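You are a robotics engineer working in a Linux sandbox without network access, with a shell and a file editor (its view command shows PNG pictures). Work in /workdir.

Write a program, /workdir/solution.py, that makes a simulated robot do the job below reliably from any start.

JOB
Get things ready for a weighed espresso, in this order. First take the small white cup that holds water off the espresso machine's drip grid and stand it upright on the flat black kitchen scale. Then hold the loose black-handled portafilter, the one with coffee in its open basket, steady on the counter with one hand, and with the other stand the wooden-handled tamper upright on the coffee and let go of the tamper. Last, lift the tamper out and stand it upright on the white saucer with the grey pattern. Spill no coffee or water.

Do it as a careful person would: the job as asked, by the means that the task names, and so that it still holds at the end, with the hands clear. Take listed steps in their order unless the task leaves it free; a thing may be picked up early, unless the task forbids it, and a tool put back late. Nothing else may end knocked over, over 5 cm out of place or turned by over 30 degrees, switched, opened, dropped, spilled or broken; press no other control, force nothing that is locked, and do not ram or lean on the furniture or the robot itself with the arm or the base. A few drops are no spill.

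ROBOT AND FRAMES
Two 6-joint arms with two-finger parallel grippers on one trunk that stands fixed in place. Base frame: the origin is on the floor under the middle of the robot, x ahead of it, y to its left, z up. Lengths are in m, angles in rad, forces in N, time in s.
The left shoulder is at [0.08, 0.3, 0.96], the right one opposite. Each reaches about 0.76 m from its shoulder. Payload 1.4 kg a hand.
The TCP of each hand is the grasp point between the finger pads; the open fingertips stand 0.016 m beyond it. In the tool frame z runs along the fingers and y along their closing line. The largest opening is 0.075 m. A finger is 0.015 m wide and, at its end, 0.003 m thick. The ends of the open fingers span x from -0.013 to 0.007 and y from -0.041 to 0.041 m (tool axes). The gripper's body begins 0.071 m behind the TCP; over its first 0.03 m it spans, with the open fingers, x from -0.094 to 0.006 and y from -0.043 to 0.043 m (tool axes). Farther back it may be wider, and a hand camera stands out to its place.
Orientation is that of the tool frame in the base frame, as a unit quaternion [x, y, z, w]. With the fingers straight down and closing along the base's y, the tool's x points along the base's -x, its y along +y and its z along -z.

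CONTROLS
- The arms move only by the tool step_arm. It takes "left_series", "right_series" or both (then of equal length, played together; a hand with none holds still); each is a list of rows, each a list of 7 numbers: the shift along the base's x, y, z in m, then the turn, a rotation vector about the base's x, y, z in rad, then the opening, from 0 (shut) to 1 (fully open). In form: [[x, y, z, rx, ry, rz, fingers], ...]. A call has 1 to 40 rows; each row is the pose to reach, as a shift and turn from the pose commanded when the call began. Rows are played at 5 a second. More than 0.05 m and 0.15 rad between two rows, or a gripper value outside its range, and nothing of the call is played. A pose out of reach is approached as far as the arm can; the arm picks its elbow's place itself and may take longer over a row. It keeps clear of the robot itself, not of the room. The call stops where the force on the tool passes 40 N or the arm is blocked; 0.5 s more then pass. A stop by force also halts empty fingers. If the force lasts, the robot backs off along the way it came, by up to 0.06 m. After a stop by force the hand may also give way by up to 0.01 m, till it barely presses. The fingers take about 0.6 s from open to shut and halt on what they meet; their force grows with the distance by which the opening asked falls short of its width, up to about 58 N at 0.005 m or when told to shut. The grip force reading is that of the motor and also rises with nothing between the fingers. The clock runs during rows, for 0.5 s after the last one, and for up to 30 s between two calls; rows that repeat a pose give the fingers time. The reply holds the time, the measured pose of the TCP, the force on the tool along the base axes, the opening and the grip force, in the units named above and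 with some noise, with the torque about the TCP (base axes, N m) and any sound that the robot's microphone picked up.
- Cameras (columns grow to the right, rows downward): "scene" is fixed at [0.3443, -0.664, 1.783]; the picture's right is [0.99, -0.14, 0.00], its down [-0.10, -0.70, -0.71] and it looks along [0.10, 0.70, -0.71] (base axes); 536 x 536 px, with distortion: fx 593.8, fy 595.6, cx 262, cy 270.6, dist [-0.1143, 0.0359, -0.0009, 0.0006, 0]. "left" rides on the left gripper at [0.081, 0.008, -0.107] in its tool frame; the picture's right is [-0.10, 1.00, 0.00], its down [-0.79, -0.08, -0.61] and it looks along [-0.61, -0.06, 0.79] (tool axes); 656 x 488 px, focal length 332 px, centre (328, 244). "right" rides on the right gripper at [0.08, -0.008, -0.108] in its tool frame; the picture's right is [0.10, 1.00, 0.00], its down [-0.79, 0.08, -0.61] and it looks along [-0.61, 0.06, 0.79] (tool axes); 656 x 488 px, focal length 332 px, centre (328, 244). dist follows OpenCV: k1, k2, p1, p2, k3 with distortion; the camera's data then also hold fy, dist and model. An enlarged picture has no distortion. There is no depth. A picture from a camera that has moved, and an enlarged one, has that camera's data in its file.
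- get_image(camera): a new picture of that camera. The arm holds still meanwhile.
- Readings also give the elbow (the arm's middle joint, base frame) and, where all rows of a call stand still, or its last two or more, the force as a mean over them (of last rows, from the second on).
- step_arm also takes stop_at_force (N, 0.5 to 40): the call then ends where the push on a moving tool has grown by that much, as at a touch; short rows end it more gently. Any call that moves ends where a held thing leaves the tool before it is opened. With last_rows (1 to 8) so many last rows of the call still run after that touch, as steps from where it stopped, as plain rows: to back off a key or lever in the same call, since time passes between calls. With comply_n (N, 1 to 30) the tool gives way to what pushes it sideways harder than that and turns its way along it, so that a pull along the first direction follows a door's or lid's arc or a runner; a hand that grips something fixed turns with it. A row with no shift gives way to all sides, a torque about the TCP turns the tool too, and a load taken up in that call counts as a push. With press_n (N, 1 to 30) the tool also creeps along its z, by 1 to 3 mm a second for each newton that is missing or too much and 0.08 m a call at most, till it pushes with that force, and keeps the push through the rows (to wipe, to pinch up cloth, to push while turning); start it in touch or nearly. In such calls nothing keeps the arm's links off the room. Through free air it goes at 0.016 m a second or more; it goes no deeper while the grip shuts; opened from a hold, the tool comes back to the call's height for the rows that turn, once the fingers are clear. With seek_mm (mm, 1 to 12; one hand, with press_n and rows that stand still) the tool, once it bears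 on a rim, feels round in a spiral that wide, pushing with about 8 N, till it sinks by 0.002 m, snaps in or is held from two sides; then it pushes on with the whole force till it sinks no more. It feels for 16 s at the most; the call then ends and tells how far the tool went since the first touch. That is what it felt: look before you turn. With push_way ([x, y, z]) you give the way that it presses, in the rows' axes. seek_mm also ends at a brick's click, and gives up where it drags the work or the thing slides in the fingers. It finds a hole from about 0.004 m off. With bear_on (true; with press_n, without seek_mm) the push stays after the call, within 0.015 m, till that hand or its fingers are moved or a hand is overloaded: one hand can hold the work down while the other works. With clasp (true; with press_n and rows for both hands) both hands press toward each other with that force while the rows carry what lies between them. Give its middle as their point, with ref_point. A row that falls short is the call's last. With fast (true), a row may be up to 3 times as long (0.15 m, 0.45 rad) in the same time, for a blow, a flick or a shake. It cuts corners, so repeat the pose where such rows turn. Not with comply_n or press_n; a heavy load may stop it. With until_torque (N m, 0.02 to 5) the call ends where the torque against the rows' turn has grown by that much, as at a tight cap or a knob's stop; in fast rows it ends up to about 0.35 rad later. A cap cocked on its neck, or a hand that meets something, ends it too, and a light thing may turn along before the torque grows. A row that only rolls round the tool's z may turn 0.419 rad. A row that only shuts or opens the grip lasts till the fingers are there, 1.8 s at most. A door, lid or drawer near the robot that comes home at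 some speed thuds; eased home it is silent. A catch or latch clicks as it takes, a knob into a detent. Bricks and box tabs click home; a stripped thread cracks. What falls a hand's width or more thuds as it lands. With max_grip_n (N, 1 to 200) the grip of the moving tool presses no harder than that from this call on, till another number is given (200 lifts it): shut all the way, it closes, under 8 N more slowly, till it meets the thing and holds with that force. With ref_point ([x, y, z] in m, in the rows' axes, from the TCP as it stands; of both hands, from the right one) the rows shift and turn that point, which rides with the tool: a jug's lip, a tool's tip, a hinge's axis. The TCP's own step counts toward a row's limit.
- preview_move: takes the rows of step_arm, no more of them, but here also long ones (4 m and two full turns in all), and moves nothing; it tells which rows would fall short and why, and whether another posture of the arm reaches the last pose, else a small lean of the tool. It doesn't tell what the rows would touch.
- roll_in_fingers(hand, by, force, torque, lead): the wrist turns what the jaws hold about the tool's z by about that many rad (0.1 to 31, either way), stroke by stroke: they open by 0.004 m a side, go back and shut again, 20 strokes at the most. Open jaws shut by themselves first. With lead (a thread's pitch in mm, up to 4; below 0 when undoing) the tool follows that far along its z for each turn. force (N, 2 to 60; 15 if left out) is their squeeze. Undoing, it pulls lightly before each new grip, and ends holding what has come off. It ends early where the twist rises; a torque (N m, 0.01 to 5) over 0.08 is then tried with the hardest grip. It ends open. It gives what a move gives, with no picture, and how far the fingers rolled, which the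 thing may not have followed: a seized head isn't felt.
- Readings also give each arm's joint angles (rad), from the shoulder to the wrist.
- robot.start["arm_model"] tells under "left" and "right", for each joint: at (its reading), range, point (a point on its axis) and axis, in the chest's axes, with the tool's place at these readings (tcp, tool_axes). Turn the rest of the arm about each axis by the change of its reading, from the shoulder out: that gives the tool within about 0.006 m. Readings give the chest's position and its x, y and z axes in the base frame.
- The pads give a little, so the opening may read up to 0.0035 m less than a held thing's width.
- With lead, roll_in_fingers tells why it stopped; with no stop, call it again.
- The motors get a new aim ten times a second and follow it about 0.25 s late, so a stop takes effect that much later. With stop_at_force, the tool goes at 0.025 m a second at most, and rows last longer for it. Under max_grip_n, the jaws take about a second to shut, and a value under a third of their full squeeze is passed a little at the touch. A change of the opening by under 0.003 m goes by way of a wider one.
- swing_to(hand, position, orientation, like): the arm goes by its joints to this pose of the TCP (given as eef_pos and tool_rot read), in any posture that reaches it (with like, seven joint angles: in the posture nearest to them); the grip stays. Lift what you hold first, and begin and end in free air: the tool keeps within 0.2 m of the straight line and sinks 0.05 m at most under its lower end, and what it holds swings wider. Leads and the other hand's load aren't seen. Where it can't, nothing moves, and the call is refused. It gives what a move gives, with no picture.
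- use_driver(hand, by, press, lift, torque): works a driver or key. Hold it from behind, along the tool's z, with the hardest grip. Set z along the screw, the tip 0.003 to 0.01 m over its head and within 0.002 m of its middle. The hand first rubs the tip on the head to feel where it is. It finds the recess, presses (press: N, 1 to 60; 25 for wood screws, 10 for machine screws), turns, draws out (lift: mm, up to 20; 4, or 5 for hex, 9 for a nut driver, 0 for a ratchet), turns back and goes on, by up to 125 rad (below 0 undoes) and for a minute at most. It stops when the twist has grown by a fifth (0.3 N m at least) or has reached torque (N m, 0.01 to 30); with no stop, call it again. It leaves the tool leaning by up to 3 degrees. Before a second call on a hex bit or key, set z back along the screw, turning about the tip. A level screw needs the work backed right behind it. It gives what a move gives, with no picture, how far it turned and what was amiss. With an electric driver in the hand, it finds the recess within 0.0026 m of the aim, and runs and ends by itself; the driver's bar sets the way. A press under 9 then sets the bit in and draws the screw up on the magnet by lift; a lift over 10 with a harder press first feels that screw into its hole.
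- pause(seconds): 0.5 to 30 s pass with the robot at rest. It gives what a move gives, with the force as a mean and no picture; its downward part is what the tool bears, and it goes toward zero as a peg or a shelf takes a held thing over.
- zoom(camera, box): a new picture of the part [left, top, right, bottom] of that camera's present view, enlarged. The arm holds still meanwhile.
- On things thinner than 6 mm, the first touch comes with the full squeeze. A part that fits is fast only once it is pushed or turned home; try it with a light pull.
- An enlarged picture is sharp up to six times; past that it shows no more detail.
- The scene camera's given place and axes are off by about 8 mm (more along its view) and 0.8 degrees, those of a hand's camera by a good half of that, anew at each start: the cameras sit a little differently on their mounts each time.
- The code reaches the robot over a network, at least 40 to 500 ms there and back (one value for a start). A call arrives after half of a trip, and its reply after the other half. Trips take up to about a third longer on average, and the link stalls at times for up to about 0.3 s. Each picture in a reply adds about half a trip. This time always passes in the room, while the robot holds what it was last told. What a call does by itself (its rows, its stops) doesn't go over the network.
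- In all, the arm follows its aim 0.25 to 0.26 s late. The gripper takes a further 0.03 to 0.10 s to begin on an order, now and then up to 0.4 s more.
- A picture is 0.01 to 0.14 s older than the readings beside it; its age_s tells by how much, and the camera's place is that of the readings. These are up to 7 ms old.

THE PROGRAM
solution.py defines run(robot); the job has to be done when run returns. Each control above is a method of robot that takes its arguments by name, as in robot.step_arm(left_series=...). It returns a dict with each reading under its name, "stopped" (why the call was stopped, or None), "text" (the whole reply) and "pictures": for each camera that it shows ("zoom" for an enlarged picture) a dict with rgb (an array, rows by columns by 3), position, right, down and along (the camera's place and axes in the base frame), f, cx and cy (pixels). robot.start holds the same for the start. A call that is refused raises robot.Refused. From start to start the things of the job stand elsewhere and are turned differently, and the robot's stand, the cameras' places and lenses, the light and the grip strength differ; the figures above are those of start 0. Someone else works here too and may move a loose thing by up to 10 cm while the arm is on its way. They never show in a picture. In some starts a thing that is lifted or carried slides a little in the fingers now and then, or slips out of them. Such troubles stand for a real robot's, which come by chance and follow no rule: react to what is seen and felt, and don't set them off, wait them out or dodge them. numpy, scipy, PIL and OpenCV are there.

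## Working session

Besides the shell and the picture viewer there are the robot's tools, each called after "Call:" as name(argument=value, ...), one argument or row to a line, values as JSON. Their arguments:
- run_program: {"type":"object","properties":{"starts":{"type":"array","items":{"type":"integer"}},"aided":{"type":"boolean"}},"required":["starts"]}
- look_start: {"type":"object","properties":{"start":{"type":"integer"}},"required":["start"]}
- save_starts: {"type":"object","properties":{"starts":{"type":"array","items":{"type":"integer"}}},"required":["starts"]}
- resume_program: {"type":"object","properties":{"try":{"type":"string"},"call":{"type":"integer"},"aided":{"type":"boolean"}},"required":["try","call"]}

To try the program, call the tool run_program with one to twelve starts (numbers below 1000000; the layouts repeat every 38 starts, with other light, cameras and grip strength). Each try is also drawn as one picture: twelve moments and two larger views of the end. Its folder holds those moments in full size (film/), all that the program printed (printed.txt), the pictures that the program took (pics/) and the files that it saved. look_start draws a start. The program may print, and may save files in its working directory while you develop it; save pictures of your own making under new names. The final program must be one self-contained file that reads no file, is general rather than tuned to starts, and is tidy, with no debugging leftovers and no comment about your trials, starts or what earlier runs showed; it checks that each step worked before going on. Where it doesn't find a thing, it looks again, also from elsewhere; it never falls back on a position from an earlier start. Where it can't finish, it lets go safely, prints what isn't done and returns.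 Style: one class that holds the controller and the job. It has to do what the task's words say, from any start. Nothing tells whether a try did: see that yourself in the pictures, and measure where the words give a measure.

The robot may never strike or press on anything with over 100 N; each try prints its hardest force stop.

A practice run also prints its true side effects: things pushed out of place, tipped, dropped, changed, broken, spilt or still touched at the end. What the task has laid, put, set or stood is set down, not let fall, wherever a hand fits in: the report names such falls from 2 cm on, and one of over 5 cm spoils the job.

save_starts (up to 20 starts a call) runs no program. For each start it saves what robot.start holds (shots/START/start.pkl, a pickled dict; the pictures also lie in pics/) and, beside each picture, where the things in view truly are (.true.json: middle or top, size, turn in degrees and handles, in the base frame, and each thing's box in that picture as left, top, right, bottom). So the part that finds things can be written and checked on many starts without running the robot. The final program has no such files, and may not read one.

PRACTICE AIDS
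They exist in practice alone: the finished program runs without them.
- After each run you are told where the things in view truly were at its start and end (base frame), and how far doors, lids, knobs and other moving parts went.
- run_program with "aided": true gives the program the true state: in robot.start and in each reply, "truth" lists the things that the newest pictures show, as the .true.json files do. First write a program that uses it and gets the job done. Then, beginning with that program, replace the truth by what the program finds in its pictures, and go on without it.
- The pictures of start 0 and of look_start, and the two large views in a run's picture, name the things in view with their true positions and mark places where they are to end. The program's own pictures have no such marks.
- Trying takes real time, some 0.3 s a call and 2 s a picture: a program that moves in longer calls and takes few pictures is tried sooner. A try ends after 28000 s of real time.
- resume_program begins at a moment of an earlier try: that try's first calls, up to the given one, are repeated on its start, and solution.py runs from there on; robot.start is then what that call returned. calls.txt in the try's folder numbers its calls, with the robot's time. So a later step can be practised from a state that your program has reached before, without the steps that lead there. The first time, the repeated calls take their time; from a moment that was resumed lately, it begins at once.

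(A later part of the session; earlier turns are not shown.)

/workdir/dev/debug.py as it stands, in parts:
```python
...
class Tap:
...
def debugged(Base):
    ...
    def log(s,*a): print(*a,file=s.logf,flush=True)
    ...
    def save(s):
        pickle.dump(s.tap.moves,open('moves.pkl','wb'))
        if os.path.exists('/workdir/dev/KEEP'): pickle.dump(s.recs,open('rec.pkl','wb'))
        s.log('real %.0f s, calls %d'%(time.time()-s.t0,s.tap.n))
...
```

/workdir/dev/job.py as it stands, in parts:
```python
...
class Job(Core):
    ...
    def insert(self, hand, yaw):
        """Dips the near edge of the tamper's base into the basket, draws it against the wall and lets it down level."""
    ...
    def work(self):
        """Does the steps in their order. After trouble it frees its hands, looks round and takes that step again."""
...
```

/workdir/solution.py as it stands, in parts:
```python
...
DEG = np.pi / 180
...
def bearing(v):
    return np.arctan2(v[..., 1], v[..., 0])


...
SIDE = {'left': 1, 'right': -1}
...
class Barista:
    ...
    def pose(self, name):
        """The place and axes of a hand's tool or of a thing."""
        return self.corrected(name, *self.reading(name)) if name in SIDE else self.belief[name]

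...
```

```bash
cd /workdir; cat dev/main_aided.py dev/debug.py; cat /tmp/e1.py; cat dev/mock.py; cat /tmp/m1.py
```

```text
import sys; sys.path.insert(0,'/workdir/dev')
from debug import *
from job import Job
def run(robot):
    b=debugged(Job)(robot)
    try: b.work()
    except Exception: b.log(traceback.format_exc()); print('EXC')
    b.save()
"Logging wrapper for development."
import pickle, time, os, traceback
from core import *
np.set_printoptions(precision=4,suppress=True,linewidth=200)
class Tap:
    def __init__(s,robot,owner): s.r=robot; s.start=robot.start; s.Refused=robot.Refused; s.o=owner; s.T={}; s.n=0; s.moves=[(None,{k:v for k,v in robot.start.items() if k not in('pictures','text','truth')})]; s.take(robot.start)
    def take(s,r):
        for t in r.get('truth') or []:
            if t['name'] in('portafilter','espresso cup') and t['centre'][2]>1.11+.15*(t['name'][0]=='e'): continue
            s.T[t['name']]=t
        return r
    def __getattr__(s,k):
        def call(**a):
            s.o.checkpoint()
            r=s.take(getattr(s.r,k)(**a)); s.n+=1
            if k=='step_arm':
                s.moves.append((a,{x:v for x,v in r.items() if x not in('pictures','text','truth')}))
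                h='left' if 'left_series' in a else 'right'; rows=a[h+'_series']
                ex={x:r[x] for x in r if ' ' in x and 'joint angles' not in x and 'chest' not in x and 'joints allow' not in x and 'mean force' not in x and 'stops so' not in x}
                s.o.log('   #%d t%.1f %s n%d d'%(s.n,r['time'],h[0],len(rows)),np.round(np.array(rows[-1][:3])*1e3,1),'p',r[h+'_eef_pos'],'F',r[h+'_contact_force'],'w',r[h+'_gripper_width'],r[h+'_grasp_force'],{x:a[x] for x in a if 'series' not in x} or '',r['stopped'] or '',ex or '')
            return r
        return call
def debugged(Base):
  class Dbg(Base):
    def __init__(s,robot):
        s.logf=open('log.txt','w'); s.k=0; s.t0=time.time(); s.tap=Tap(robot,s); os.makedirs('fits',exist_ok=True); s.recs=[]
        super().__init__(s.tap)
        if s.tap.T: s.tap.start_pan=s.tap.T['kitchen scale pan']['top']
    def log(s,*a): print(*a,file=s.logf,flush=True)
    def checkpoint(s):
        d={k:v for k,v in s.__dict__.items() if k not in('logf','tap','recs','robot','ck','troubles')}; d['read']={k:v for k,v in d['read'].items() if k not in('pictures','truth')}
        with open('ck.pkl','ab') as f: pickle.dump((s.tap.n,d,s.tap.T,s.tap.__dict__.get('start_pan')),f)
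    @classmethod
    def resumed(cls,robot,run,call):
        s=cls.__new__(cls)
        with open(f'/workdir/runs/{run}/ck.pkl','rb') as f:
            while True:
                n,d,T,pan=pickle.load(f)
                if n==call: break
        s.__dict__.update(d); s.logf=open('log.txt','w'); s.t0=time.time(); s.robot=s.tap=Tap(robot,s); s.tap.T={**T,**s.tap.T}; s.tap.start_pan=pan; s.tap.n=call
        os.makedirs('fits',exist_ok=True); s.recs=[]; s.troubles=Trouble,robot.Refused,ValueError
        old=s.slot; names=[*CAMERAS,*THINGS,'left joints','right joints']; s.slot={name:slice(6*i,6*i+6) for i,name in enumerate(names)}
        idx=np.concatenate([np.arange(s.slot[n].start,s.slot[n].stop) for n in old]); cov=np.zeros((6*len(names),)*2); cov[np.ix_(idx,idx)]=s.cov; s.cov=cov
        return s
    def true(s,n):
        T=s.tap.T
        try:
            if n=='portafilter': t=T['left portafilter']; return np.array(t['top'])+(0,0,.018),(t['yaw']-90)*DEG
            if n=='cup': t=T['espresso cup']; return np.r_[np.array(t['centre'][:2])-.0105*heading(t['yaw']*DEG)[:2],t['foot_top_z'][0]],t['yaw']*DEG
            if n==TOPPLED: return (np.r_[T['tamper']['centre'][:2],COUNTER]-.027*s.pose(n)[1][:,0] if n in s.belief else None),0
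            if n=='machine': return np.array(s.tap.start_pan)+(.305,-.21,-.018),0
            if n=='tamper' and n in s.belief: return T[n]['centre']-.043*s.pose(n)[1][:,2],0
            t=T[{'scale':'kitchen scale'}.get(n,n)]; return np.r_[t['centre'][:2],t['foot_top_z'][0]],0
        except KeyError: return None,0
    def view(s,camera,picture=None):
        v=super().view(camera,picture); v.call=s.tap.n; return v
    def note(s,v,name,matches,best):
        s.k+=1
        s.log('  see %d (#%d) %s %s'%(s.k,v.call,v.camera,name),' '.join('[q%.2f v%.2f]'%(f.quality,f.share) for f in matches),
              *( ['d',np.round((best.place-s.pose(name)[0])*1e3,1),'r',np.round(rotvec(best.rot@s.pose(name)[1].T)/DEG,1),'sd',np.round(np.sqrt(np.diag(best.cov))[:3]*1e3,1)] if best and name in s.belief else [best.place] if best else []))
        cv2.imwrite('fits/%03d_%s_%s.jpg'%(s.k,v.camera,name),draw(v,[best])[...,::-1])
        s.recs.append(dict(k=s.k,call=v.call,camera=v.camera,name=name,eye=v.eye,axes=v.axes,focus=v.focus,centre=v.centre,dist=v.dist,rgb=v.rgb,free=v.free>0,true=s.true(name) if s.tap.T else None,
             found=best and (best.place,best.rot,best.quality),prior=s.pose(name) if name in s.belief else None))
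    def learn(s,v,name,found):
        super().learn(v,name,found); c=s.corrected(v.camera,*v.said); e=np.r_[c[0]-v.said[0],rotvec(c[1]@v.said[1].T)]; t=s.true(name)[0] if s.tap.T else None
        s.log('     ->',s.pose(name)[0],'' if t is None else 'err %s'%np.round((s.pose(name)[0]-t)*1e3,1),'tilt',np.round(np.cross(Z,s.pose(name)[1][:,2])@s.pose(name)[1]/DEG,1)[:2],'cam b',np.round(e[:3]*1e3,1),'w',np.round(e[3:]/DEG,1))
    def save(s):
        pickle.dump(s.tap.moves,open('moves.pkl','wb'))
        if os.path.exists('/workdir/dev/KEEP'): pickle.dump(s.recs,open('rec.pkl','wb'))
        s.log('real %.0f s, calls %d'%(time.time()-s.t0,s.tap.n))
    def seed(s):
        "the rough places from the truth, for experiments"
        s.tap.start_pan=s.tap.T['kitchen scale pan']['top']
        for n in set(THINGS)-{TOPPLED}:
            p,y=s.true(n)
            if p is None and n=='cup': p,y=s.true('machine')[0]+(-.0095,.1774,.1),-98*DEG
            s.put(n,p,turn(y*Z),.004)
    def show(s,tag=''):
        s.log('**',tag,*['%s %s y%d t%s'%(t['name'],t['centre'],t['yaw'],t.get('tilt')) for t in s.tap.T.values() if t['name'] in('espresso cup','tamper','portafilter')])
  return Dbg
def draw(view,fits,img=None,zoom=1):
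    im=np.ascontiguousarray((255*(view.rgb/255.)**.7).astype(np.uint8)) if img is None else img
    if zoom!=1: im=cv2.resize(im,None,fx=zoom,fy=zoom,interpolation=cv2.INTER_CUBIC)
    for f in fits:
        if f:
            for (a,b),g in zip((f.dbg[0]+.5)*zoom-.5,f.dbg[1]): cv2.circle(im,(int(round(a*8)),int(round(b*8))),7,(0,255,0) if g else (255,0,0),-1,cv2.LINE_AA,3)
    return im
"The cup's second grip: merit by yaw."
import sys,io,contextlib; sys.path.insert(0,'/tmp/snap')
from mock import *
from job import *
class Stop(Exception): pass
for n in map(int,sys.argv[1:]):
    b=mocked(Job,n); lift=b.lift; let=b.let_go; pick=b.pick; st={}
    def l(hand,name):
        p,r=b.pose('cup'); y=bearing(b.pose(hand)[1][:,2]); th=(bearing(r[:,0])-y)/DEG; st['first']=(hand,round(y/DEG),round(th),round(np.arcsin(-b.pose(hand)[1][2,2])/DEG))
        if th<-60: b.put('cup',p,turn((y-60*DEG)*Z),.003)
        lift(hand,name)
    def g(hand): st['down']=(round(bearing(b.pose(hand)[1][:,2])/DEG),round(np.arcsin(-b.pose(hand)[1][2,2])/DEG),b.pose('cup')[0].round(3)); let(hand)
    def pk(hand,name,end):
        if name!='cup': raise Stop
        if 'down' in st:
            print(n,'cup y %.2f'%(b.pose('machine')[0][1]+.177),st,'ear',round(bearing(b.pose('cup')[1][:,0])/DEG),hand)
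            for h in SIDE:
                P,R,M=b.grips(h,'cup',b.pose('cup')[0]); E=leaning(b.grips(h,'cup',b.on('scale'))[2].max(0)); J=np.minimum(M,E)
                if J.max()>-.01: print('    ',h,' '.join('%d:%d(p%d)'%(bearing(R[i,10,:,2])/DEG,J[i].max()*1e3,PITCHES[J[i].argmax()]/DEG) for i in range(len(J)) if J[i].max()>-.01),flush=True)
            raise Stop
        pick(hand,name,end)
    b.lift=l; b.let_go=g; b.pick=pk
    try: b.work()
    except Stop: pass
    if 'down' not in st or b.pose('cup')[0][2]>.915: print(n,'direct',st)
"A kinematic stand-in for the robot, to check planning only."
from debug import *
from truth import layout
class Fake:
    Refused=ValueError
    def __init__(s,n):
        s.start=pickle.load(open(f'/workdir/shots/{n}/start.pkl','rb')); s.r={k:v for k,v in s.start.items() if k!='pictures'}; s.n=0; s.rows=0
    def step_arm(s,**a):
        h='left' if 'left_series' in a else 'right'; rows=np.array(a[h+'_series']); row=rows[-1]; s.n+=1; s.rows+=len(rows)
        d=np.diff(np.r_[np.zeros((1,7)),rows],axis=0); assert len(rows)<=40 and norm(d[:,:3]).max()<=.05 and norm(d[:,3:6]).max()<=.15,(norm(d[:,:3]).max(),norm(d[:,3:6]).max())
        if not hasattr(s,'cmd'): s.cmd={k:(np.array(s.r[k+'_eef_pos']),Rotation.from_quat(s.r[k+'_tool_rot']).as_matrix()) for k in SIDE}
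        p,R=s.cmd[h]; p,R=s.cmd[h]=p+row[:3],turn(row[3:6])@R
        q=inverse(h,p,R)[0]; q0=inverse(h,np.array(s.r[h+'_eef_pos']),Rotation.from_quat(s.r[h+'_tool_rot']).as_matrix())[0]
        q=q-s.job.lag[h]; q=q-sag(h,q-sag(h,q,s.job.weight[h]),s.job.weight[h]); p,R,_=forward(h,q)
        s.r.update({h+'_eef_pos':p,h+'_tool_rot':Rotation.from_matrix(R).as_quat(),h+'_joint angles':np.insert(q,2,0),h+'_gripper_width':row[6]*OPENING,'stopped':None})
        return dict(s.r)
    def pause(s,seconds): return dict(s.r)
def mocked(Base,n,verbose=False):
    class M(Base):
        def log(s,*a):
            s.lines.append(' '.join(map(str,a)))
            if verbose: print(*a)
        def show(s,*a): pass
        def seated(s): return True
        def orient(s,*a): return 1
        def view(s,camera,picture=None): return SimpleNamespace(camera=camera)
        def look(s,*a,**k): return True
        def survey(s,first):
            for h in SIDE: s.park(h)
        def fingers(s,hand,width,force=200):
            s.opening[hand]=width/OPENING
            if width==0:
                name=min(('cup','tamper','portafilter'),key=lambda n:min(distance(x,s.pose(hand)[0]) for x in posed(THINGS[n].solids,*s.pose(n))))
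                s.opening[hand]=np.mean(THINGS[name].width)/OPENING
            s.send(hand,[[0]*6+[s.opening[hand]]])
        def touch_down(s,hand,height): p,r=s.pose(hand); s.follow(hand,[(p,r),(p-height*Z,r)],.003,bear=False)
    f=Fake(n); M.lines=[]; b=M(f); f.job=b; W=layout(n)
    for name,p,y in (('cup',W['cup'],-98*DEG),('tamper',W['tamper'],0),('saucer',W['saucer'],0),('scale',W['scale']-.018*Z,0),('portafilter',W['basket'],W['yaw']),('machine',W['o']+(.783,.07,.905),0)):
        b.put(name,p,turn(y*Z),.003)
    return b
def nearest(b,hand,place,rot,load):
    c,r=balls(hand,inverse(hand,place,rot)[0],b.width(hand)); kind=['finger']*FINGERS+['hand']*len(HAND_BALLS)+['arm']*(len(r)-FINGERS-len(HAND_BALLS))
    low=np.where(np.arange(len(r))<FINGERS,.012,0)
    if load: c=np.r_[c,place+load[1]@rot.T]; r=np.r_[r,np.zeros(len(load[1]))]; kind+=['load']*len(load[1]); low=np.r_[low,np.full(len(load[1]),.014)]
    S=[(n+str(i),s) for n in THINGS if n in b.belief and not(load and n==load[0]) and n!='machine' for i,s in enumerate(posed(THINGS[n].solids,*b.pose(n)))]+[('room%d'%i,s) for i,s in enumerate(posed(ROOM,*b.pose('machine')))]+[('other',s) for s in b.spheres(OTHER[hand])]+[('trunk',s) for s in b.solids(list(THINGS))[:2]]
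    o=[((distance(s,c)-r).min(),n,kind[(distance(s,c)-r).argmin()]) for n,s in S]; g=distance(b.counter(),c)-r+low; o.append((g.min(),'counter',kind[g.argmin()]))
    return '%s-%s'%min(o)[1:]
import sys,io,contextlib; sys.path.insert(0,'/tmp/snap')
from mock import *
from job import *
for n in map(int,sys.argv[1:]):
    b=mocked(Job,n); t=time.time(); o=io.StringIO(); way=b.way
    def w(hand,goal):
        c=way(hand,goal); l=b.load(hand)
        P=[between(a,e,np.linspace(0,1,int(stride(a,e)/.006)+2)) for a,e in zip(c,c[1:])]; P=tuple(map(np.concatenate,zip(*P)))
        g=b.clearance(hand,*P,l); r=b.joints(hand,*P)[1]; phys=g[g<r-1e-6]
        if len(phys) and phys.min()<.012: b.log('tight',hand[0],l and l[0],'%d/%d/%d'%(g[0]*1e3,phys.min()*1e3,g[-1]*1e3),nearest(b,hand,*among(P,np.where(g<r-1e-6,g,1).argmin()),l))
        return c
    b.way=w
    with contextlib.redirect_stdout(o): b.work()
    print(n,'FAIL' if 'Not done' in o.getvalue() else 'OK','%.0fs'%(time.time()-t),b.robot.n,'calls',b.robot.rows,'rows'); print('    '+' | '.join(l for l in b.lines if not l.startswith(('miss','bring','take'))).replace('portafilter','pf').replace('pitch ','p').replace('plan ','').replace(' None','')[:1800],flush=True)
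```

```bash
cd /workdir; cat dev/geo.py; ls runs/034_start224 runs/038_start316
```

```text
import numpy as np
from scipy.spatial.transform import Rotation

X, Y, Z = np.eye(3)
DEG = np.pi / 180


# Vectors and poses; a pose is a place and a matrix of axes, and most functions take arrays of them

def norm(v):
    return np.linalg.norm(v, axis=-1)


def unit(v):
    return v / np.maximum(norm(v), 1e-12)[..., None]


def vec(*parts):
    return np.stack(np.broadcast_arrays(*parts), -1).astype(float)


def heading(yaw):
    return vec(np.cos(yaw), np.sin(yaw), 0)


def turn(rotvec):
    rotvec = np.asarray(rotvec, float)
    return Rotation.from_rotvec(rotvec.reshape(-1, 3)).as_matrix().reshape(*rotvec.shape, 3)


def bearing(v):
    return np.arctan2(v[..., 1], v[..., 0])


def rotvec(rot):
    return Rotation.from_matrix(rot).as_rotvec()


def apply(rot, v):
    return np.einsum('...ij,...j->...i', rot, v)


def grid(*axes):
    return [a.ravel() for a in np.meshgrid(*axes, indexing='ij')]


def between(a, b, t):
    """The poses at the fractions t of the straight way from pose a to pose b."""
    t = np.asarray(t)[:, None]
    return a[0] + (b[0] - a[0]) * t, turn(rotvec(b[1] @ np.swapaxes(a[1], -1, -2)) * t) @ a[1]


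def stride(a, b):
    """The length of the way between two poses, a radian counting as 0.2 m."""
    return np.maximum(norm(b[0] - a[0]), .2 * np.arccos(np.clip(((a[1] * b[1]).sum((-1, -2)) - 1) / 2, -1, 1)))


def among(poses, which):
    return poses[0][which], poses[1][which]


# Solids, each as its centre, its axes, its half sizes and a radius

def block(low, high):
    low, high = np.array(low, float), np.array(high, float)
    return (low + high) / 2, np.eye(3), abs(high - low) / 2, 0.


def rod(a, b, radius):
    a, b = np.array(a, float), np.array(b, float)
    z = unit(b - a)
    x = unit(np.cross(z, (.6, .8, .1)))
    return (a + b) / 2, np.c_[x, np.cross(z, x), z], vec(0, 0, norm(b - a) / 2), radius


def from_corner(a, b):
    return np.hypot(np.maximum(a, 0), np.maximum(b, 0)) + np.minimum(np.maximum(a, b), 0)


def distance(solid, points):
    """The signed distance from a block, a rod or a ball."""
    centre, axes, half, radius = solid
    if half is None:
        return norm(points - centre) - radius
    d = abs((points - centre) @ axes) - half
    return from_corner(from_corner(d[..., 0], d[..., 1]) - radius, d[..., 2])


def posed(solids, place, rot):
    return [(place + rot @ centre, rot @ axes, half, radius) for centre, axes, half, radius in solids]


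def skin(solids):
    """Points spread over the mantles of rods."""
    ring = heading(np.arange(8) * np.pi / 4)
    return np.concatenate([centre + (ring * radius + z * Z) @ axes.T for centre, axes, half, radius in solids
                           for z in np.linspace(-half[2], half[2], 2 + int(half[2] / .025))])


# The arms: link lengths, joint ranges, and each joint's stiffness and give under its friction.
SIDE = {'left': 1, 'right': -1}
OTHER = {'left': 'right', 'right': 'left'}
UPPER, FORE, ELBOW_BEND, WRIST, TOOL, TOOL_OFFSET = .264, .2523, .2404, .074, .1663, .044
LOW = np.array([-2.583, -1.536, .035, -1.536, .035, -2.06])
HIGH = np.array([3.019, 2.06, 3.054, 1.536, 3.107, 2.06])
PLAY = np.array([.004, .009, .0085, .0085, .005, .005])
STIFFNESS = np.array([80, 80, 80, 10, 10, 10])
OPENING = .075

# Balls that cover the hand: x, y, z in the tool frame and radius. The finger's y counts from its pad.
FINGER_BALLS = np.array([(1, 2, 10, 6), (-3, 2, 0, 9), (-8, 4, -13, 13), (-4, 8, -30, 13), (-24, 8, -30, 14),
                         (-7, 12, -55, 16), (-35, 12, -55, 16), (-60, 12, -62, 16), (-82, 12, -65, 13)]) / 1000
HAND_BALLS = np.array([(x, y, -82, 18) for x in (-12, -44, -78) for y in (-28, 0, 28)]
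                      + [(-44, 0, z, 32) for z in (-110, -135, -160, -185)]
                      + [(x, 0, -124, 9) for x in (0, 18, 36, 54)] + [(84, 0, -111, 14)]) / 1000
FINGERS = 2 * len(FINGER_BALLS)


def aim(yaw, pitch):
    """The tool's axes with the fingers pitched below the level, closing level, and the camera underneath."""
    yaw, pitch = np.broadcast_arrays(yaw, pitch)
    z = heading(yaw) * np.cos(pitch)[..., None] - Z * np.sin(pitch)[..., None]
    y = heading(yaw + np.pi / 2)
    return np.stack([np.cross(y, z), y, z], -1)


def shoulder(hand):
    return vec(.06, .3 * SIDE[hand], .96)


def forward(hand, q):
    """The TCP, the tool's axes and the joints' centres for joint angles q."""
    side, q = SIDE[hand], np.moveaxis(np.asarray(q), -1, 0)
    out = heading(-side * q[0])

    def link(angle):
        return out * np.sin(angle)[..., None] + Z * np.cos(angle)[..., None]

    slope = q[1] + q[2] + q[3]
    root = shoulder(hand) + .02 * out
    elbow = root + UPPER * link(q[1])
    wrist = elbow + FORE * link(q[1] + q[2] - ELBOW_BEND)
    neck = wrist + WRIST * link(slope)
    rot = aim(-side * q[0], slope - np.pi / 2) @ turn(vec(side * (np.pi / 2 - q[4]), 0, 0))
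    rot = rot @ turn(vec(0, 0, -side * q[5]))
    tcp = neck + apply(rot, vec(TOOL_OFFSET, 0, TOOL))
    return tcp, rot, (root, elbow, wrist - .245 * link(q[1] + q[2]), wrist, neck, link(slope - np.pi / 2))


def inverse(hand, tcp, rot, offsets=0):
    """The joint angles for a pose, less their offsets, and how far the arm keeps from its limits there, as a gap."""
    side = SIDE[hand]
    neck = tcp - apply(rot, vec(TOOL_OFFSET, 0, TOOL)) - shoulder(hand)
    yaw = np.arctan2(neck[..., 1], neck[..., 0])
    slope = (np.arctan2((rot[..., 2] * heading(yaw)).sum(-1), rot[..., 2, 2]) + np.pi / 2) % (2 * np.pi) - np.pi / 2
    out, up = norm(neck[..., :2]) - .02 - WRIST * np.sin(slope), neck[..., 2] - WRIST * np.cos(slope)
    span = np.hypot(out, up)
    bend = np.arccos(np.clip((span ** 2 - UPPER ** 2 - FORE ** 2) / (2 * UPPER * FORE), -1, 1))
    lift = np.arctan2(out, up) - np.arctan2(FORE * np.sin(bend), UPPER + FORE * np.cos(bend))
    rest = np.swapaxes(aim(yaw, slope - np.pi / 2), -1, -2) @ rot
    q = vec(-side * yaw, lift, bend + ELBOW_BEND, slope - lift - bend - ELBOW_BEND,
            np.pi / 2 - side * np.arctan2(-rest[..., 1, 2], rest[..., 2, 2]),
            -side * np.arctan2(-rest[..., 0, 1], rest[..., 0, 0])) - offsets
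    ranges = np.minimum(np.minimum(q - LOW, HIGH - q).min(-1), 1.3 - abs(q[..., 4] - np.pi / 2))
    stretch = UPPER + FORE - span + .065 * ((q[..., 2] - ELBOW_BEND) ** 2 - bend ** 2)
    return q, np.min([3 * (stretch - .005), .2 * ranges, norm(neck[..., :2]) - .06], 0)


def jacobian(hand, q):
    """How the TCP shifts and the tool turns with each joint."""
    (tcp, rot, _), (tcps, rots, _) = forward(hand, q), forward(hand, q + 1e-5 * np.eye(6))
    return np.c_[tcps - tcp, rotvec(rots @ rot.T)].T / 1e-5


def sag(hand, q, weight):
    """How far the joints give way under a weight at the TCP."""
    return weight * jacobian(hand, q)[2] / STIFFNESS


def eased(path):
    """A path of joint angles, slowed where the elbow is nearly straight: the hand strays if it is rushed there."""
    times = np.r_[0, np.cumsum(np.maximum(1, abs(np.diff(1 / np.maximum(path[:, 2] - ELBOW_BEND, .15))) / .08))]
    ticks = np.linspace(0, times[-1], round(times[-1]) + 1)[1:]
    return np.stack([np.interp(ticks, times, angles) for angles in path.T], 1)


def balls(hand, q, width):
    """Centres and radii of the balls that cover the fingers, the hand and the arm, in that order."""
    tcp, rot, (root, elbow, heel, wrist, neck, back) = forward(hand, q)
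    finger = FINGER_BALLS + (0, width / 2, 0, 0)
    tool = np.r_[finger, finger * (1, -1, 1, 1), HAND_BALLS]
    arm = [(neck + t * back, .038) for t in (.05, .07)] + [(wrist, .045), ((wrist + neck) / 2, .042), (elbow, .045)]
    arm += [(heel + (wrist - heel) * t, .038) for t in (0, .2, .4, .6, .8)]
    arm += [(root + (elbow - root) * t, .038) for t in (.3, .55, .8)]
    centres = tcp[..., None, :] + tool[:, :3] @ np.swapaxes(rot, -1, -2)
    return np.concatenate([centres, np.stack([c for c, _ in arm], -2)], -2), np.r_[tool[:, 3], [r for _, r in arm]]
runs/034_start224:
calls.txt
ck.pkl
film
film.png
fits
log.txt
moves.pkl
pics
printed.txt
rec.pkl
solution.py

runs/038_start316:
calls.txt
film
film.png
pics
printed.txt
solution.py
```

```bash
cd /workdir; cat > dev/main_cup.py <<'E'
import sys; sys.path.insert(0,'/workdir/dev')
from debug import *
from job import Job
class Done(Exception): pass
def run(robot):
    class J(debugged(Job)):
        def tamp(s): raise Done
        def ear(s,tag):
            t=s.tap.T.get('espresso cup')
            if 'cup' in s.belief and t: s.log('EAR',tag,'est %d sd %d true %d tilt %s'%(bearing(s.pose('cup')[1][:,0])/DEG,s.cov[s.slot['cup'],s.slot['cup']][5,5]**.5/DEG,t['yaw'],t.get('tilt')),*['%s y%d p%d'%(h[0],bearing(s.pose(h)[1][:,2])/DEG,np.arcsin(-s.pose(h)[1][2,2])/DEG) for h in SIDE])
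        def learn(s,v,name,found):
            super().learn(v,name,found)
            if name=='cup': s.ear(v.camera+' found %d+-%d'%(bearing(found.rot[:,0])/DEG,found.cov[5,5]**.5/DEG))
        def show(s,tag=''): super().show(tag); s.ear(tag)
    b=J(robot)
    try: b.work()
    except Done: pass
    except Exception: b.log(traceback.format_exc()); print('EXC')
    b.save()
E
cp dev/*.py run_a/; sed 's#/workdir/dev#/workdir/run_a#' dev/main_cup.py > solution.py; ls dev/KEEP
```

```text
dev/KEEP
```

Call:
run_program(
  starts=[316,318],
  aided=true,
)

```text
start 316: the program ran to its end; ended at 169 s after 64 calls; force stops 0; side effects: none; picture: runs/039_start316/film.png
truly, at the start (base frame, m): espresso cup middle [0.772, -0.063, 1.032], turned -98.0 degrees; kitchen scale pan top [0.478, -0.02, 0.923], turned -90.0 degrees; portafilter middle [0.523, -0.335, 0.938], turned 0.0 degrees; tamper middle [0.504, -0.157, 0.948], turned -8.0 degrees; left portafilter top [0.523, -0.264, 0.955], turned 0.0 degrees; saucer middle [0.384, -0.507, 0.913], turned 125.0 degrees; tea towel middle [0.425, 0.561, 0.908], its own corners [[0.339, 0.449, 0.906], [0.346, 0.448, 0.908], [0.344, 0.457, 0.909], [0.342, 0.458, 0.911]], 26% lying open; top barista drawers barista drawer middle [0.55, 0.38, 0.779], slid to 0.0 (shut 0.0, open 0.475); kitchen scale middle [0.46, -0.02, 0.914], turned -90.0 degrees; kitchen scale tare button middle [0.374, -0.075, 0.924], slid to -0.0 (shut 0.0, open 0.002)
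truly, at the end (base frame, m): espresso cup middle [0.489, -0.024, 0.95], turned -26.0 degrees; kitchen scale pan top [0.478, -0.02, 0.923], turned -90.0 degrees; portafilter middle [0.523, -0.335, 0.938], turned 0.0 degrees; tamper middle [0.504, -0.157, 0.948], turned -8.0 degrees; left portafilter top [0.523, -0.264, 0.955], turned 0.0 degrees; saucer middle [0.384, -0.507, 0.913], turned 125.0 degrees; kitchen scale middle [0.46, -0.02, 0.914], turned -90.0 degrees; kitchen scale tare button middle [0.374, -0.075, 0.924], slid to -0.0 (shut 0.0, open 0.002); dry rag middle [0.668, -0.169, 0.917], its own corners [[0.611, -0.11, 0.908], [0.607, -0.12, 0.914], [0.591, -0.131, 0.915], [0.612, -0.111, 0.924]], 29% lying open; tea towel middle [0.425, 0.561, 0.908], its own corners [[0.339, 0.449, 0.906], [0.346, 0.448, 0.908], [0.344, 0.457, 0.909], [0.342, 0.458, 0.911]], 26% lying open; drip grid middle [0.767, -0.071, 1.015], turned -90.0 degrees; portafilter middle [0.714, -0.218, 1.123], turned -100.0 degrees; hot water spout middle [0.805, -0.065, 1.138], turned to 0.0 degrees (shut -24.0, open 24.0)
truly, parts that move: top barista drawers barista drawer slides from 0 (shut) to 475 (open) mm: 0 at the start, 0 to 0 on the way, 0 at the end; kitchen scale tare button slides from 0 (shut) to 2 (open) mm: -0 at the start, -0 to -0 on the way, -0 at the end; hot water spout turns from -24 (shut) to 24 (open) degrees: 0 at the start, 0 to 0 on the way, 0 at the end; right brew lever turns from -28 (shut) to 28 (open) degrees: -28 at the start, -28 to -28 on the way, -28 at the end; left brew lever turns from -28 (shut) to 28 (open) degrees: -28 at the start, -28 to -28 on the way, -28 at the end; left temperature up key slides from 0 (shut) to 1 (open) mm: -0 at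 the start, -0 to -0 on the way, -0 at the end; left group heater switch turns from 20 (shut) to -20 (open) degrees: -20 at the start, -20 to -20 on the way, -20 at the end; left temperature down key slides from 0 (shut) to 1 (open) mm: -0 at the start, -0 to -0 on the way, -0 at the end

start 318: the program ran to its end; ended at 569 s after 228 calls; force stops 0; side effects: espresso cup tipped; spilled 35 ml or g; something was spilt; picture: runs/039_start318/film.png
truly, at the start (base frame, m): espresso cup middle [0.772, 0.237, 1.032], turned -98.0 degrees; kitchen scale pan top [0.478, 0.28, 0.923], turned -90.0 degrees; portafilter middle [0.565, -0.021, 0.938], turned 93.0 degrees; tamper middle [0.353, 0.107, 0.948], turned -54.0 degrees; left portafilter top [0.494, -0.024, 0.955], turned 93.0 degrees; saucer middle [0.534, -0.227, 0.913], turned -36.0 degrees; kitchen scale tare button middle [0.374, 0.225, 0.924], slid to -0.0 (shut 0.0, open 0.002); kitchen scale middle [0.46, 0.28, 0.914], turned -90.0 degrees; steel milk jug middle [0.598, -0.43, 0.96], turned -95.0 degrees; dosing cup middle [0.6, -0.58, 0.935], turned -90.0 degrees; dry rag middle [0.668, 0.131, 0.917], its own corners [[0.611, 0.19, 0.908], [0.607, 0.18, 0.914], [0.591, 0.169, 0.915], [0.612, 0.189, 0.924]], 29% lying open
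truly, at the end (base frame, m): espresso cup middle [0.383, 0.414, 0.925], turned -57.0 degrees; kitchen scale pan top [0.478, 0.28, 0.923], turned -90.0 degrees; portafilter middle [0.565, -0.021, 0.938], turned 93.0 degrees; tamper middle [0.353, 0.107, 0.948], turned -54.0 degrees; left portafilter top [0.494, -0.024, 0.955], turned 93.0 degrees; saucer middle [0.534, -0.227, 0.913], turned -36.0 degrees; kitchen scale tare button middle [0.374, 0.225, 0.924], slid to -0.0 (shut 0.0, open 0.002); kitchen scale middle [0.46, 0.28, 0.914], turned -90.0 degrees; steel milk jug middle [0.598, -0.43, 0.96], turned -95.0 degrees; dosing cup middle [0.6, -0.58, 0.935], turned -90.0 degrees
truly, parts that move: kitchen scale tare button slides from 0 (shut) to 2 (open) mm: -0 at the start, -0 to -0 on the way, -0 at the end; hot water spout turns from -24 (shut) to 24 (open) degrees: 0 at the start, 0 to 0 on the way, 0 at the end; hot water switch turns from 20 (shut) to -20 (open) degrees: 20 at the start, 20 to 20 on the way, 20 at the end; left brew lever turns from -28 (shut) to 28 (open) degrees: -28 at the start, -28 to -28 on the way, -28 at the end; right brew lever turns from -28 (shut) to 28 (open) degrees: -28 at the start, -28 to -28 on the way, -28 at the end; left temperature up key slides from 0 (shut) to 1 (open) mm: -0 at the start, -0 to -0 on the way, -0 at the end; left group heater switch turns from 20 (shut) to -20 (open) degrees: -20 at the start, -20 to -20 on the way, -20 at the end; left temperature down key slides from 0 (shut) to 1 (open) mm: -0 at the start, -0 to -0 on the way, -0 at the end
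Trouble with standing the cup on the scale: the left hand missed the cup.
Trouble with standing the cup on the scale: no upright cup is to be found.
Trouble with standing the cup on the scale: no upright cup is to be found.
Trouble with standing the cup on the scale: no upright cup is to be found.
Trouble with standing the cup on the scale: no upright cup is to be found.
Trouble with standing the cup on the scale: no upright cup is to be found.
Trouble with standing the cup on the scale: no upright cup is to be found.
Not done: standing the cup on the scale.
Not done: standing the tamper on the coffee.
Not done: standing the tamper on the saucer.
```

```bash
cd /workdir; for s in 316 318; do echo == $s; grep -E "EAR|take|plan|orient|bring|TROUBLE" runs/039_start$s/log.txt | cut -c1-150 | head -75; done
```

```text
== 316
orient portafilter 1.59 1.76 358
EAR left found -101+-4 est -105 sd 4 true -98 tilt 0 l y0 p29 r y0 p30
EAR scene found -99+-56 est -106 sd 4 true -98 tilt 0 l y0 p29 r y0 p30
EAR right found -113+-2 est -111 sd 2 true -98 tilt 0 l y0 p29 r y0 p30
plan cup right [0.3885 0.15   0.905 ] 0.0088 pitch 0
take cup right (np.int64(4), np.int64(4)) 0.0112
EAR right found -98+-4 est -108 sd 2 true -98 tilt 0 l y27 p60 r y3 p0
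orient cup 0.86 0.89 358
take cup right (np.int64(4), np.int64(4)) 0.0124
EAR right found -97+-3 est -105 sd 1 true -98 tilt 0 l y28 p60 r y3 p0
EAR right found -101+-4 est -104 sd 1 true -98 tilt 0 l y28 p60 r y3 p0
EAR right found -98+-57 est -106 sd 23 true -69 tilt 0 l y28 p60 r y4 p0
** taken espresso cup [0.783, -0.065, 1.032] y-62 t0 portafilter [0.523, -0.335, 0.938] y0 t2 tamper [0.504, -0.157, 0.948] y-8 t0
EAR taken est -106 sd 24 true -62 tilt 0 l y28 p60 r y3 p0
EAR lifted est -106 sd 24 true -63 tilt 0 l y28 p60 r y3 p0
bring [98.874  7.5  ] 0.0119
EAR right found -98+-3 est -97 sd 3 true -54 tilt 2 l y28 p60 r y12 p2
EAR right found -107+-4 est -106 sd 2 true -62 tilt 5 l y28 p60 r y4 p5
EAR right found -105+-4 est -102 sd 2 true -58 tilt 8 l y28 p60 r y8 p9
EAR right found -103+-56 est -101 sd 2 true -57 tilt 9 l y28 p60 r y8 p9
EAR down 0.0074 of 0.0136 est -101 sd 2 true -57 tilt 8 l y28 p60 r y9 p9
EAR right found -104+-3 est -103 sd 2 true -50 tilt 0 l y28 p60 r y9 p10
EAR stood est -103 sd 2 true -50 tilt 0 l y28 p60 r y9 p10
plan cup right None 0.0189 pitch 40
take cup right (np.int64(5), np.int64(20)) 0.0232
EAR right found -107+-1 est -106 sd 1 true -50 tilt 0 l y28 p60 r y54 p40
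orient cup 0.00 0.18 88
take cup right (np.int64(5), np.int64(20)) 0.0232
EAR right found -107+-0 est -106 sd 1 true -50 tilt 0 l y28 p60 r y53 p39
EAR right found -104+-0 est -106 sd 1 true -48 tilt 0 l y28 p60 r y54 p39
EAR right found -105+-0 est -104 sd 1 true -9 tilt 0 l y28 p60 r y55 p40
EAR right found -104+-0 est -104 sd 1 true -7 tilt 0 l y28 p60 r y53 p40
** taken espresso cup [0.398, 0.149, 0.932] y-7 t0 portafilter [0.523, -0.335, 0.938] y0 t2 tamper [0.504, -0.157, 0.948] y-8 t0
EAR taken est -104 sd 3 true -7 tilt 0 l y28 p60 r y53 p40
EAR right found -103+-1 est -104 sd 1 true -7 tilt 0 l y28 p60 r y53 p40
EAR lifted est -104 sd 1 true -7 tilt 0 l y28 p60 r y53 p40
bring [123.7382   0.    ] 0.0188
EAR right found -123+-1 est -123 sd 1 true -27 tilt 2 l y28 p60 r y32 p38
EAR right found -123+-1 est -123 sd 1 true -27 tilt 1 l y28 p60 r y32 p39
EAR right found -124+-0 est -123 sd 1 true -27 tilt 1 l y28 p60 r y32 p39
EAR down 0.0089 of 0.0122 est -123 sd 1 true -26 tilt 1 l y28 p60 r y32 p39
EAR right found -121+-0 est -121 sd 1 true -26 tilt 0 l y28 p60 r y32 p39
EAR stood est -121 sd 1 true -26 tilt 0 l y28 p60 r y32 p39
== 318
orient portafilter 1.86 1.86 0
EAR left found -96+-7 est -98 sd 7 true -98 tilt 0 l y0 p61 r y0 p59
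EAR scene found -97+-1 est -97 sd 1 true -98 tilt 0 l y0 p61 r y0 p59
EAR right found -100+-2 est -98 sd 1 true -98 tilt 0 l y0 p61 r y0 p59
plan cup left [0.3903 0.45   0.905 ] 0.0162 pitch 5
take cup left (np.int64(5), np.int64(6)) 0.0197
EAR left found -97+-3 est -98 sd 1 true -98 tilt 0 l y-4 p5 r y-29 p59
orient cup 0.96 1.00 344
take cup left (np.int64(5), np.int64(6)) 0.0198
EAR left found -97+-2 est -97 sd 1 true -98 tilt 0 l y-3 p4 r y-29 p59
EAR left found -96+-2 est -97 sd 1 true -98 tilt 0 l y-4 p5 r y-29 p59
EAR left found -110+-5 est -109 sd 5 true -77 tilt 0 l y-4 p5 r y-29 p59
** taken espresso cup [0.781, 0.237, 1.032] y-69 t0 portafilter [0.565, -0.021, 0.938] y93 t2 tamper [0.353, 0.107, 0.948] y-54 t0
EAR taken est -109 sd 6 true -69 tilt 0 l y-4 p4 r y-29 p59
EAR left found -119+-53 est -111 sd 6 true -70 tilt 0 l y-4 p4 r y-29 p59
EAR lifted est -111 sd 6 true -70 tilt 0 l y-4 p4 r y-29 p59
bring [84.4216  0.    ] 0.0229
EAR left found -103+-7 est -106 sd 4 true -68 tilt 1 l y-3 p4 r y-29 p59
EAR left found -113+-9 est -114 sd 4 true -76 tilt 1 l y-11 p5 r y-29 p59
EAR left found -105+-57 est -109 sd 4 true -71 tilt 1 l y-5 p5 r y-29 p59
EAR down 0.0085 of 0.0138 est -109 sd 4 true -71 tilt 0 l y-6 p5 r y-29 p59
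EAR left found -114+-4 est -111 sd 3 true -71 tilt 0 l y-5 p5 r y-29 p59
EAR stood est -111 sd 3 true -71 tilt 0 l y-5 p5 r y-29 p59
plan cup left None 0.0190 pitch 40
take cup left (np.int64(7), np.int64(20)) 0.0232
EAR left found -109+-1 est -109 sd 1 true -71 tilt 0 l y54 p40 r y-29 p59
orient cup 0.00 0.07 20
take cup left (np.int64(7), np.int64(20)) 0.0231
EAR left found -110+-1 est -110 sd 1 true -71 tilt 0 l y54 p40 r y-29 p59
** taken espresso cup [0.383, 0.414, 0.925] y-57 t63 portafilter [0.565, -0.021, 0.938] y93 t2 tamper [0.353, 0.107, 0.948] y-54 t0
EAR taken est -110 sd 3 true -57 tilt 63 l y53 p38 r y-29 p59
TROUBLE the left hand missed the cup
EAR stood est -110 sd 3 true -57 tilt 63 l y54 p39 r y-29 p59
orient portafilter 1.77 1.77 0
TROUBLE no upright cup is to be found
orient portafilter 2.01 2.01 0
TROUBLE no upright cup is to be found
orient portafilter 1.73 1.73 0
TROUBLE no upright cup is to be found
orient portafilter 1.72 1.72 0
TROUBLE no upright cup is to be found
orient portafilter 0.67 0.67 0
orient portafilter 0.66 0.66 0
orient portafilter 1.77 1.77 0
TROUBLE no upright cup is to be found
orient portafilter 0.67 0.67 0
orient portafilter 1.84 1.84 0
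TROUBLE no upright cup is to be found
```

```bash
cd /workdir; grep -nE "see .* cup|EAR (stood|taken|lifted)" runs/039_start316/log.txt | cut -c1-120; cat mont.py; ls runs/039_start316/fits | grep cup
```

```text
29:  see 11 (#3) scene cup [q0.98 v0.33] [q0.98 v0.33] [q0.98 v0.33] [ 0.7727 -0.0541  1.0092]
31:  see 12 (#4) left cup [q0.55 v0.86] [q0.62 v0.78] [q0.72 v0.78] [0.8071 0.2097 0.9791]
32:  see 13 (#4) left cup [q0.47 v1.00] [q0.66 v0.89] [q0.56 v0.85] [0.7359 0.2248 0.9968]
33:  see 14 (#4) left cup [q0.36 v0.73] [q0.46 v0.74] [q0.51 v0.76] [ 0.7862 -0.2774  0.9777]
35:  see 15 (#5) right cup [q0.41 v0.90] [q0.43 v0.74] [q0.51 v0.80] [ 0.8139 -0.2606  0.9828]
36:  see 16 (#5) right cup [q0.57 v1.00] [q0.48 v1.00] [q0.46 v0.89] [ 0.7172 -0.2776  1.0018]
37:  see 17 (#5) right cup [q0.56 v0.80] [q0.58 v0.74] [q0.42 v0.77] [ 0.8344 -0.2675  0.9793]
41:  see 18 (#8) scene cup 
42:  see 19 (#8) scene cup [q0.62 v0.34] [q0.54 v0.44] [q0.62 v0.57] [ 0.7622 -0.0778  1.0143]
43:  see 20 (#8) scene cup [q0.98 v0.33] [q0.95 v0.34] [q0.98 v0.33] [ 0.7735 -0.0519  1.0069]
45:  see 21 (#9) left cup [q0.62 v1.00] [q0.71 v1.00] [q0.60 v1.00] [ 0.7782 -0.0561  1.0033]
46:  see 22 (#9) left cup [q0.66 v1.00] [q0.68 v1.00] [q0.71 v1.00] [ 0.784  -0.0603  1.0026]
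47:  see 23 (#9) left cup [q0.74 v1.00] [q0.69 v1.00] [q0.62 v1.00] [ 0.7564 -0.0432  1.008 ]
49:  see 24 (#10) right cup [q0.63 v1.00] [q0.60 v1.00] [q0.68 v1.00] [ 0.7665 -0.0575  1.0084]
50:  see 25 (#10) right cup [q0.66 v1.00] [q0.54 v1.00] [q0.64 v1.00] [ 0.787  -0.0477  1.0061]
51:  see 26 (#10) right cup [q0.59 v1.00] [q0.69 v1.00] [q0.60 v1.00] [ 0.757  -0.0611  1.0105]
55:  see 27 (#8) scene cup [q0.98 v0.33] [q0.75 v0.44] [q0.83 v0.44] d [ 8.1 -6.   4. ] r [0.4 0.7 6.3] sd [10.2 56.9 55
58:  see 28 (#10) right cup [q0.65 v1.00] [q0.64 v1.00] [q0.62 v1.00] d [-0.2 -5.3  2.8] r [-1.2 -0.8 -6.8] sd [9.5 4.3 
59:  see 29 (#10) right cup [q0.63 v1.00] [q0.64 v1.00] [q0.66 v1.00] d [ 2.9 -3.8  2.4] r [-1.  -0.9 11. ] sd [9.5 4.3 
66:  see 30 (#13) right cup [q0.63 v1.00] [q0.71 v1.00] [q0.62 v1.00] d [-5.2 -4.6  1.4] r [ 0.7 -0.5 12.4] sd [0.8 0.7 
67:  see 31 (#13) right cup [q0.61 v1.00] [q0.60 v1.00] [q0.61 v1.00] d [ 8.  -2.9  7.3] r [  0.2  -4.7 -12.7] sd [1.1 0
76:  see 34 (#16) right cup [q0.87 v0.70] [q0.80 v0.70] [q0.81 v0.70] d [ 2.7 -3.6  0.2] r [ 0.6 -1.5 10.7] sd [1.3 0.8 
81:  see 35 (#18) right cup [q0.84 v0.51] [q0.87 v0.53] [q0.84 v0.53] d [ 1.3 -1.3  0.7] r [-0.2 -1.   4.3] sd [2.1 1.1 
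86:  see 36 (#20) right cup [q0.86 v0.19] [q1.00 v0.17] [q0.76 v0.20] d [ 1.2 -3.7 -3.8] r [-2.7  2.2  6.6] sd [46.   6.
95:EAR taken est -106 sd 24 true -62 tilt 0 l y28 p60 r y3 p0
98:  see 37 (#27) right cup [q0.61 v0.39] [q0.55 v0.40] [q0.65 v0.43] d [5.5 4.2 5.4] r [ 3.7 -3.3 -0.6] sd [2.6 1.3 1.3
100:EAR lifted est -106 sd 24 true -63 tilt 0 l y28 p60 r y3 p0
103:  see 38 (#29) right cup [q0.86 v0.58] [q0.85 v0.59] [q0.87 v0.59] d [4.5 2.9 4.1] r [ 1.2 -3.5 -1.3] sd [1.3 0.6 0.
107:  see 39 (#31) right cup [q0.86 v0.58] [q0.85 v0.58] [q0.84 v0.59] d [ 1.4 -0.1  0.2] r [ 0.1 -2.5 -1.3] sd [1.4 0.5
111:  see 40 (#33) right cup [q0.72 v0.52] [q0.67 v0.55] [q0.74 v0.53] d [ 0.7  0.9 -0.8] r [ 2.  -2.  -3.5] sd [1.8 0.9
112:  see 41 (#33) right cup [q0.78 v0.51] [q0.73 v0.51] [q0.75 v0.51] d [ 0.7 -0.2 -0.8] r [-0.5 -2.1 -8.7] sd [1.8 0.9
116:  see 42 (#35) right cup [q0.93 v0.22] [q0.95 v0.22] [q0.86 v0.23] d [ 1.2 -0.5  0.7] r [-0.9 -1.2 -2.2] sd [20.2  4
124:  see 43 (#39) right cup [q0.84 v0.61] [q0.82 v0.60] [q0.84 v0.62] d [-4.  -2.  -0.9] r [-1.9 -9.9 -3.4] sd [1.8 0.9
128:EAR stood est -103 sd 2 true -50 tilt 0 l y28 p60 r y9 p10
132:  see 44 (#41) right cup [q0.69 v1.00] [q0.69 v1.00] [q0.65 v1.00] d [ 4.5  0.4 -0.9] r [ 0.2 -0.8 -3.6] sd [0.7 0.9
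133:  see 45 (#41) right cup [q0.65 v1.00] [q0.68 v1.00] [q0.68 v1.00] d [ 4.6  0.5 -0.9] r [ 0.5 -0.6  8.4] sd [0.7 0.9
139:  see 46 (#43) right cup [q0.81 v1.00] [q0.80 v1.00] [q0.82 v1.00] d [ 0.3 -0.8  2.7] r [ 1.4 -1.1 -1. ] sd [0.5 0.7
144:  see 47 (#45) right cup [q0.81 v1.00] [q0.74 v1.00] [q0.72 v1.00] d [-0.8 -0.2  0.5] r [ 1.2 -0.6  1.9] sd [0.4 0.5
149:  see 48 (#47) right cup [q0.82 v0.82] [q0.81 v0.82] [q0.80 v0.83] d [-6.2  0.9 -0.1] r [0.6 0.2 0.6] sd [0.4 0.4 0.
155:  see 49 (#50) right cup [q0.86 v1.00] [q0.86 v1.00] [q0.85 v1.00] d [-0.9 -0.4  1.4] r [ 1.1 -0.8  0.2] sd [0.4 0.4
161:EAR taken est -104 sd 3 true -7 tilt 0 l y28 p60 r y53 p40
163:  see 50 (#53) right cup [q0.86 v0.64] [q0.86 v0.66] [q0.85 v0.65] d [-0.9  0.6 -0.2] r [-0.5  0.5  0.9] sd [0.5 0.6
167:EAR lifted est -104 sd 1 true -7 tilt 0 l y28 p60 r y53 p40
170:  see 51 (#55) right cup [q0.80 v0.64] [q0.80 v0.64] [q0.80 v0.65] d [-0.4 -0.5  0.1] r [ 0.4 -0.4  1. ] sd [0.6 0.5
176:  see 53 (#58) right cup [q0.80 v0.64] [q0.78 v0.64] [q0.74 v0.65] d [-0.4 -0.3  0.2] r [ 0.5 -0.6  0.1] sd [0.7 0.5
177:  see 54 (#58) right cup [q0.81 v0.64] [q0.74 v0.63] [q0.79 v0.62] d [-0.4 -0.3  0.2] r [ 0.3 -0.4  0.2] sd [0.7 0.5
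181:  see 55 (#60) right cup [q0.73 v0.65] [q0.74 v0.65] [q0.80 v0.65] d [-0.5 -0.2  0.3] r [ 0.3 -0.6 -0.6] sd [0.6 0.5
182:  see 56 (#60) right cup [q0.71 v0.64] [q0.73 v0.65] [q0.68 v0.66] d [-0.2 -0.   0.1] r [-0.2 -0.2  0.5] sd [0.6 0.5
192:  see 58 (#64) right cup [q0.75 v1.00] [q0.72 v1.00] [q0.68 v1.00] d [-0.6  3.5 -0.3] r [ 1.  -0.1  2.7] sd [0.7 0.5
193:  see 59 (#64) right cup [q0.72 v1.00] [q0.74 v1.00] [q0.72 v1.00] d [-1.   3.3 -0.2] r [ 0.9 -0.2 13.8] sd [0.7 0.5
197:EAR stood est -121 sd 1 true -26 tilt 0 l y28 p60 r y32 p39
import sys
from PIL import Image
def mont(files,out,cols=3,scale=1.0):
    ims=[Image.open(f).convert('RGB') if isinstance(f,str) else Image.fromarray(f) for f in files]
    w=int(max(i.width for i in ims)*scale); h=int(max(i.height for i in ims)*scale)
    rows=(len(ims)+cols-1)//cols
    W=Image.new('RGB',(w*cols,h*rows))
    for k,im in enumerate(ims):
        if scale!=1: im=im.resize((int(im.width*scale),int(im.height*scale)),Image.LANCZOS)
        W.paste(im,(k%cols*w,k//cols*h))
    W.save(out)
if __name__=='__main__':
    mont(sys.argv[4:],sys.argv[1],int(sys.argv[2]),float(sys.argv[3]))
011_scene_cup.jpg
012_left_cup.jpg
013_left_cup.jpg
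014_left_cup.jpg
015_right_cup.jpg
016_right_cup.jpg
017_right_cup.jpg
018_scene_cup.jpg
019_scene_cup.jpg
020_scene_cup.jpg
021_left_cup.jpg
022_left_cup.jpg
023_left_cup.jpg
024_right_cup.jpg
025_right_cup.jpg
026_right_cup.jpg
027_scene_cup.jpg
028_right_cup.jpg
029_right_cup.jpg
030_right_cup.jpg
031_right_cup.jpg
034_right_cup.jpg
035_right_cup.jpg
036_right_cup.jpg
037_right_cup.jpg
038_right_cup.jpg
039_right_cup.jpg
040_right_cup.jpg
041_right_cup.jpg
042_right_cup.jpg
043_right_cup.jpg
044_right_cup.jpg
045_right_cup.jpg
046_right_cup.jpg
047_right_cup.jpg
048_right_cup.jpg
049_right_cup.jpg
050_right_cup.jpg
051_right_cup.jpg
053_right_cup.jpg
054_right_cup.jpg
055_right_cup.jpg
056_right_cup.jpg
058_right_cup.jpg
059_right_cup.jpg
```

```bash
cd /workdir/runs/039_start316/fits; python /workdir/mont.py /tmp/a.png 3 0.75 034* 036* 038* 043* 044* 046* 047* 048* 049*
```

```text
(no output)
```

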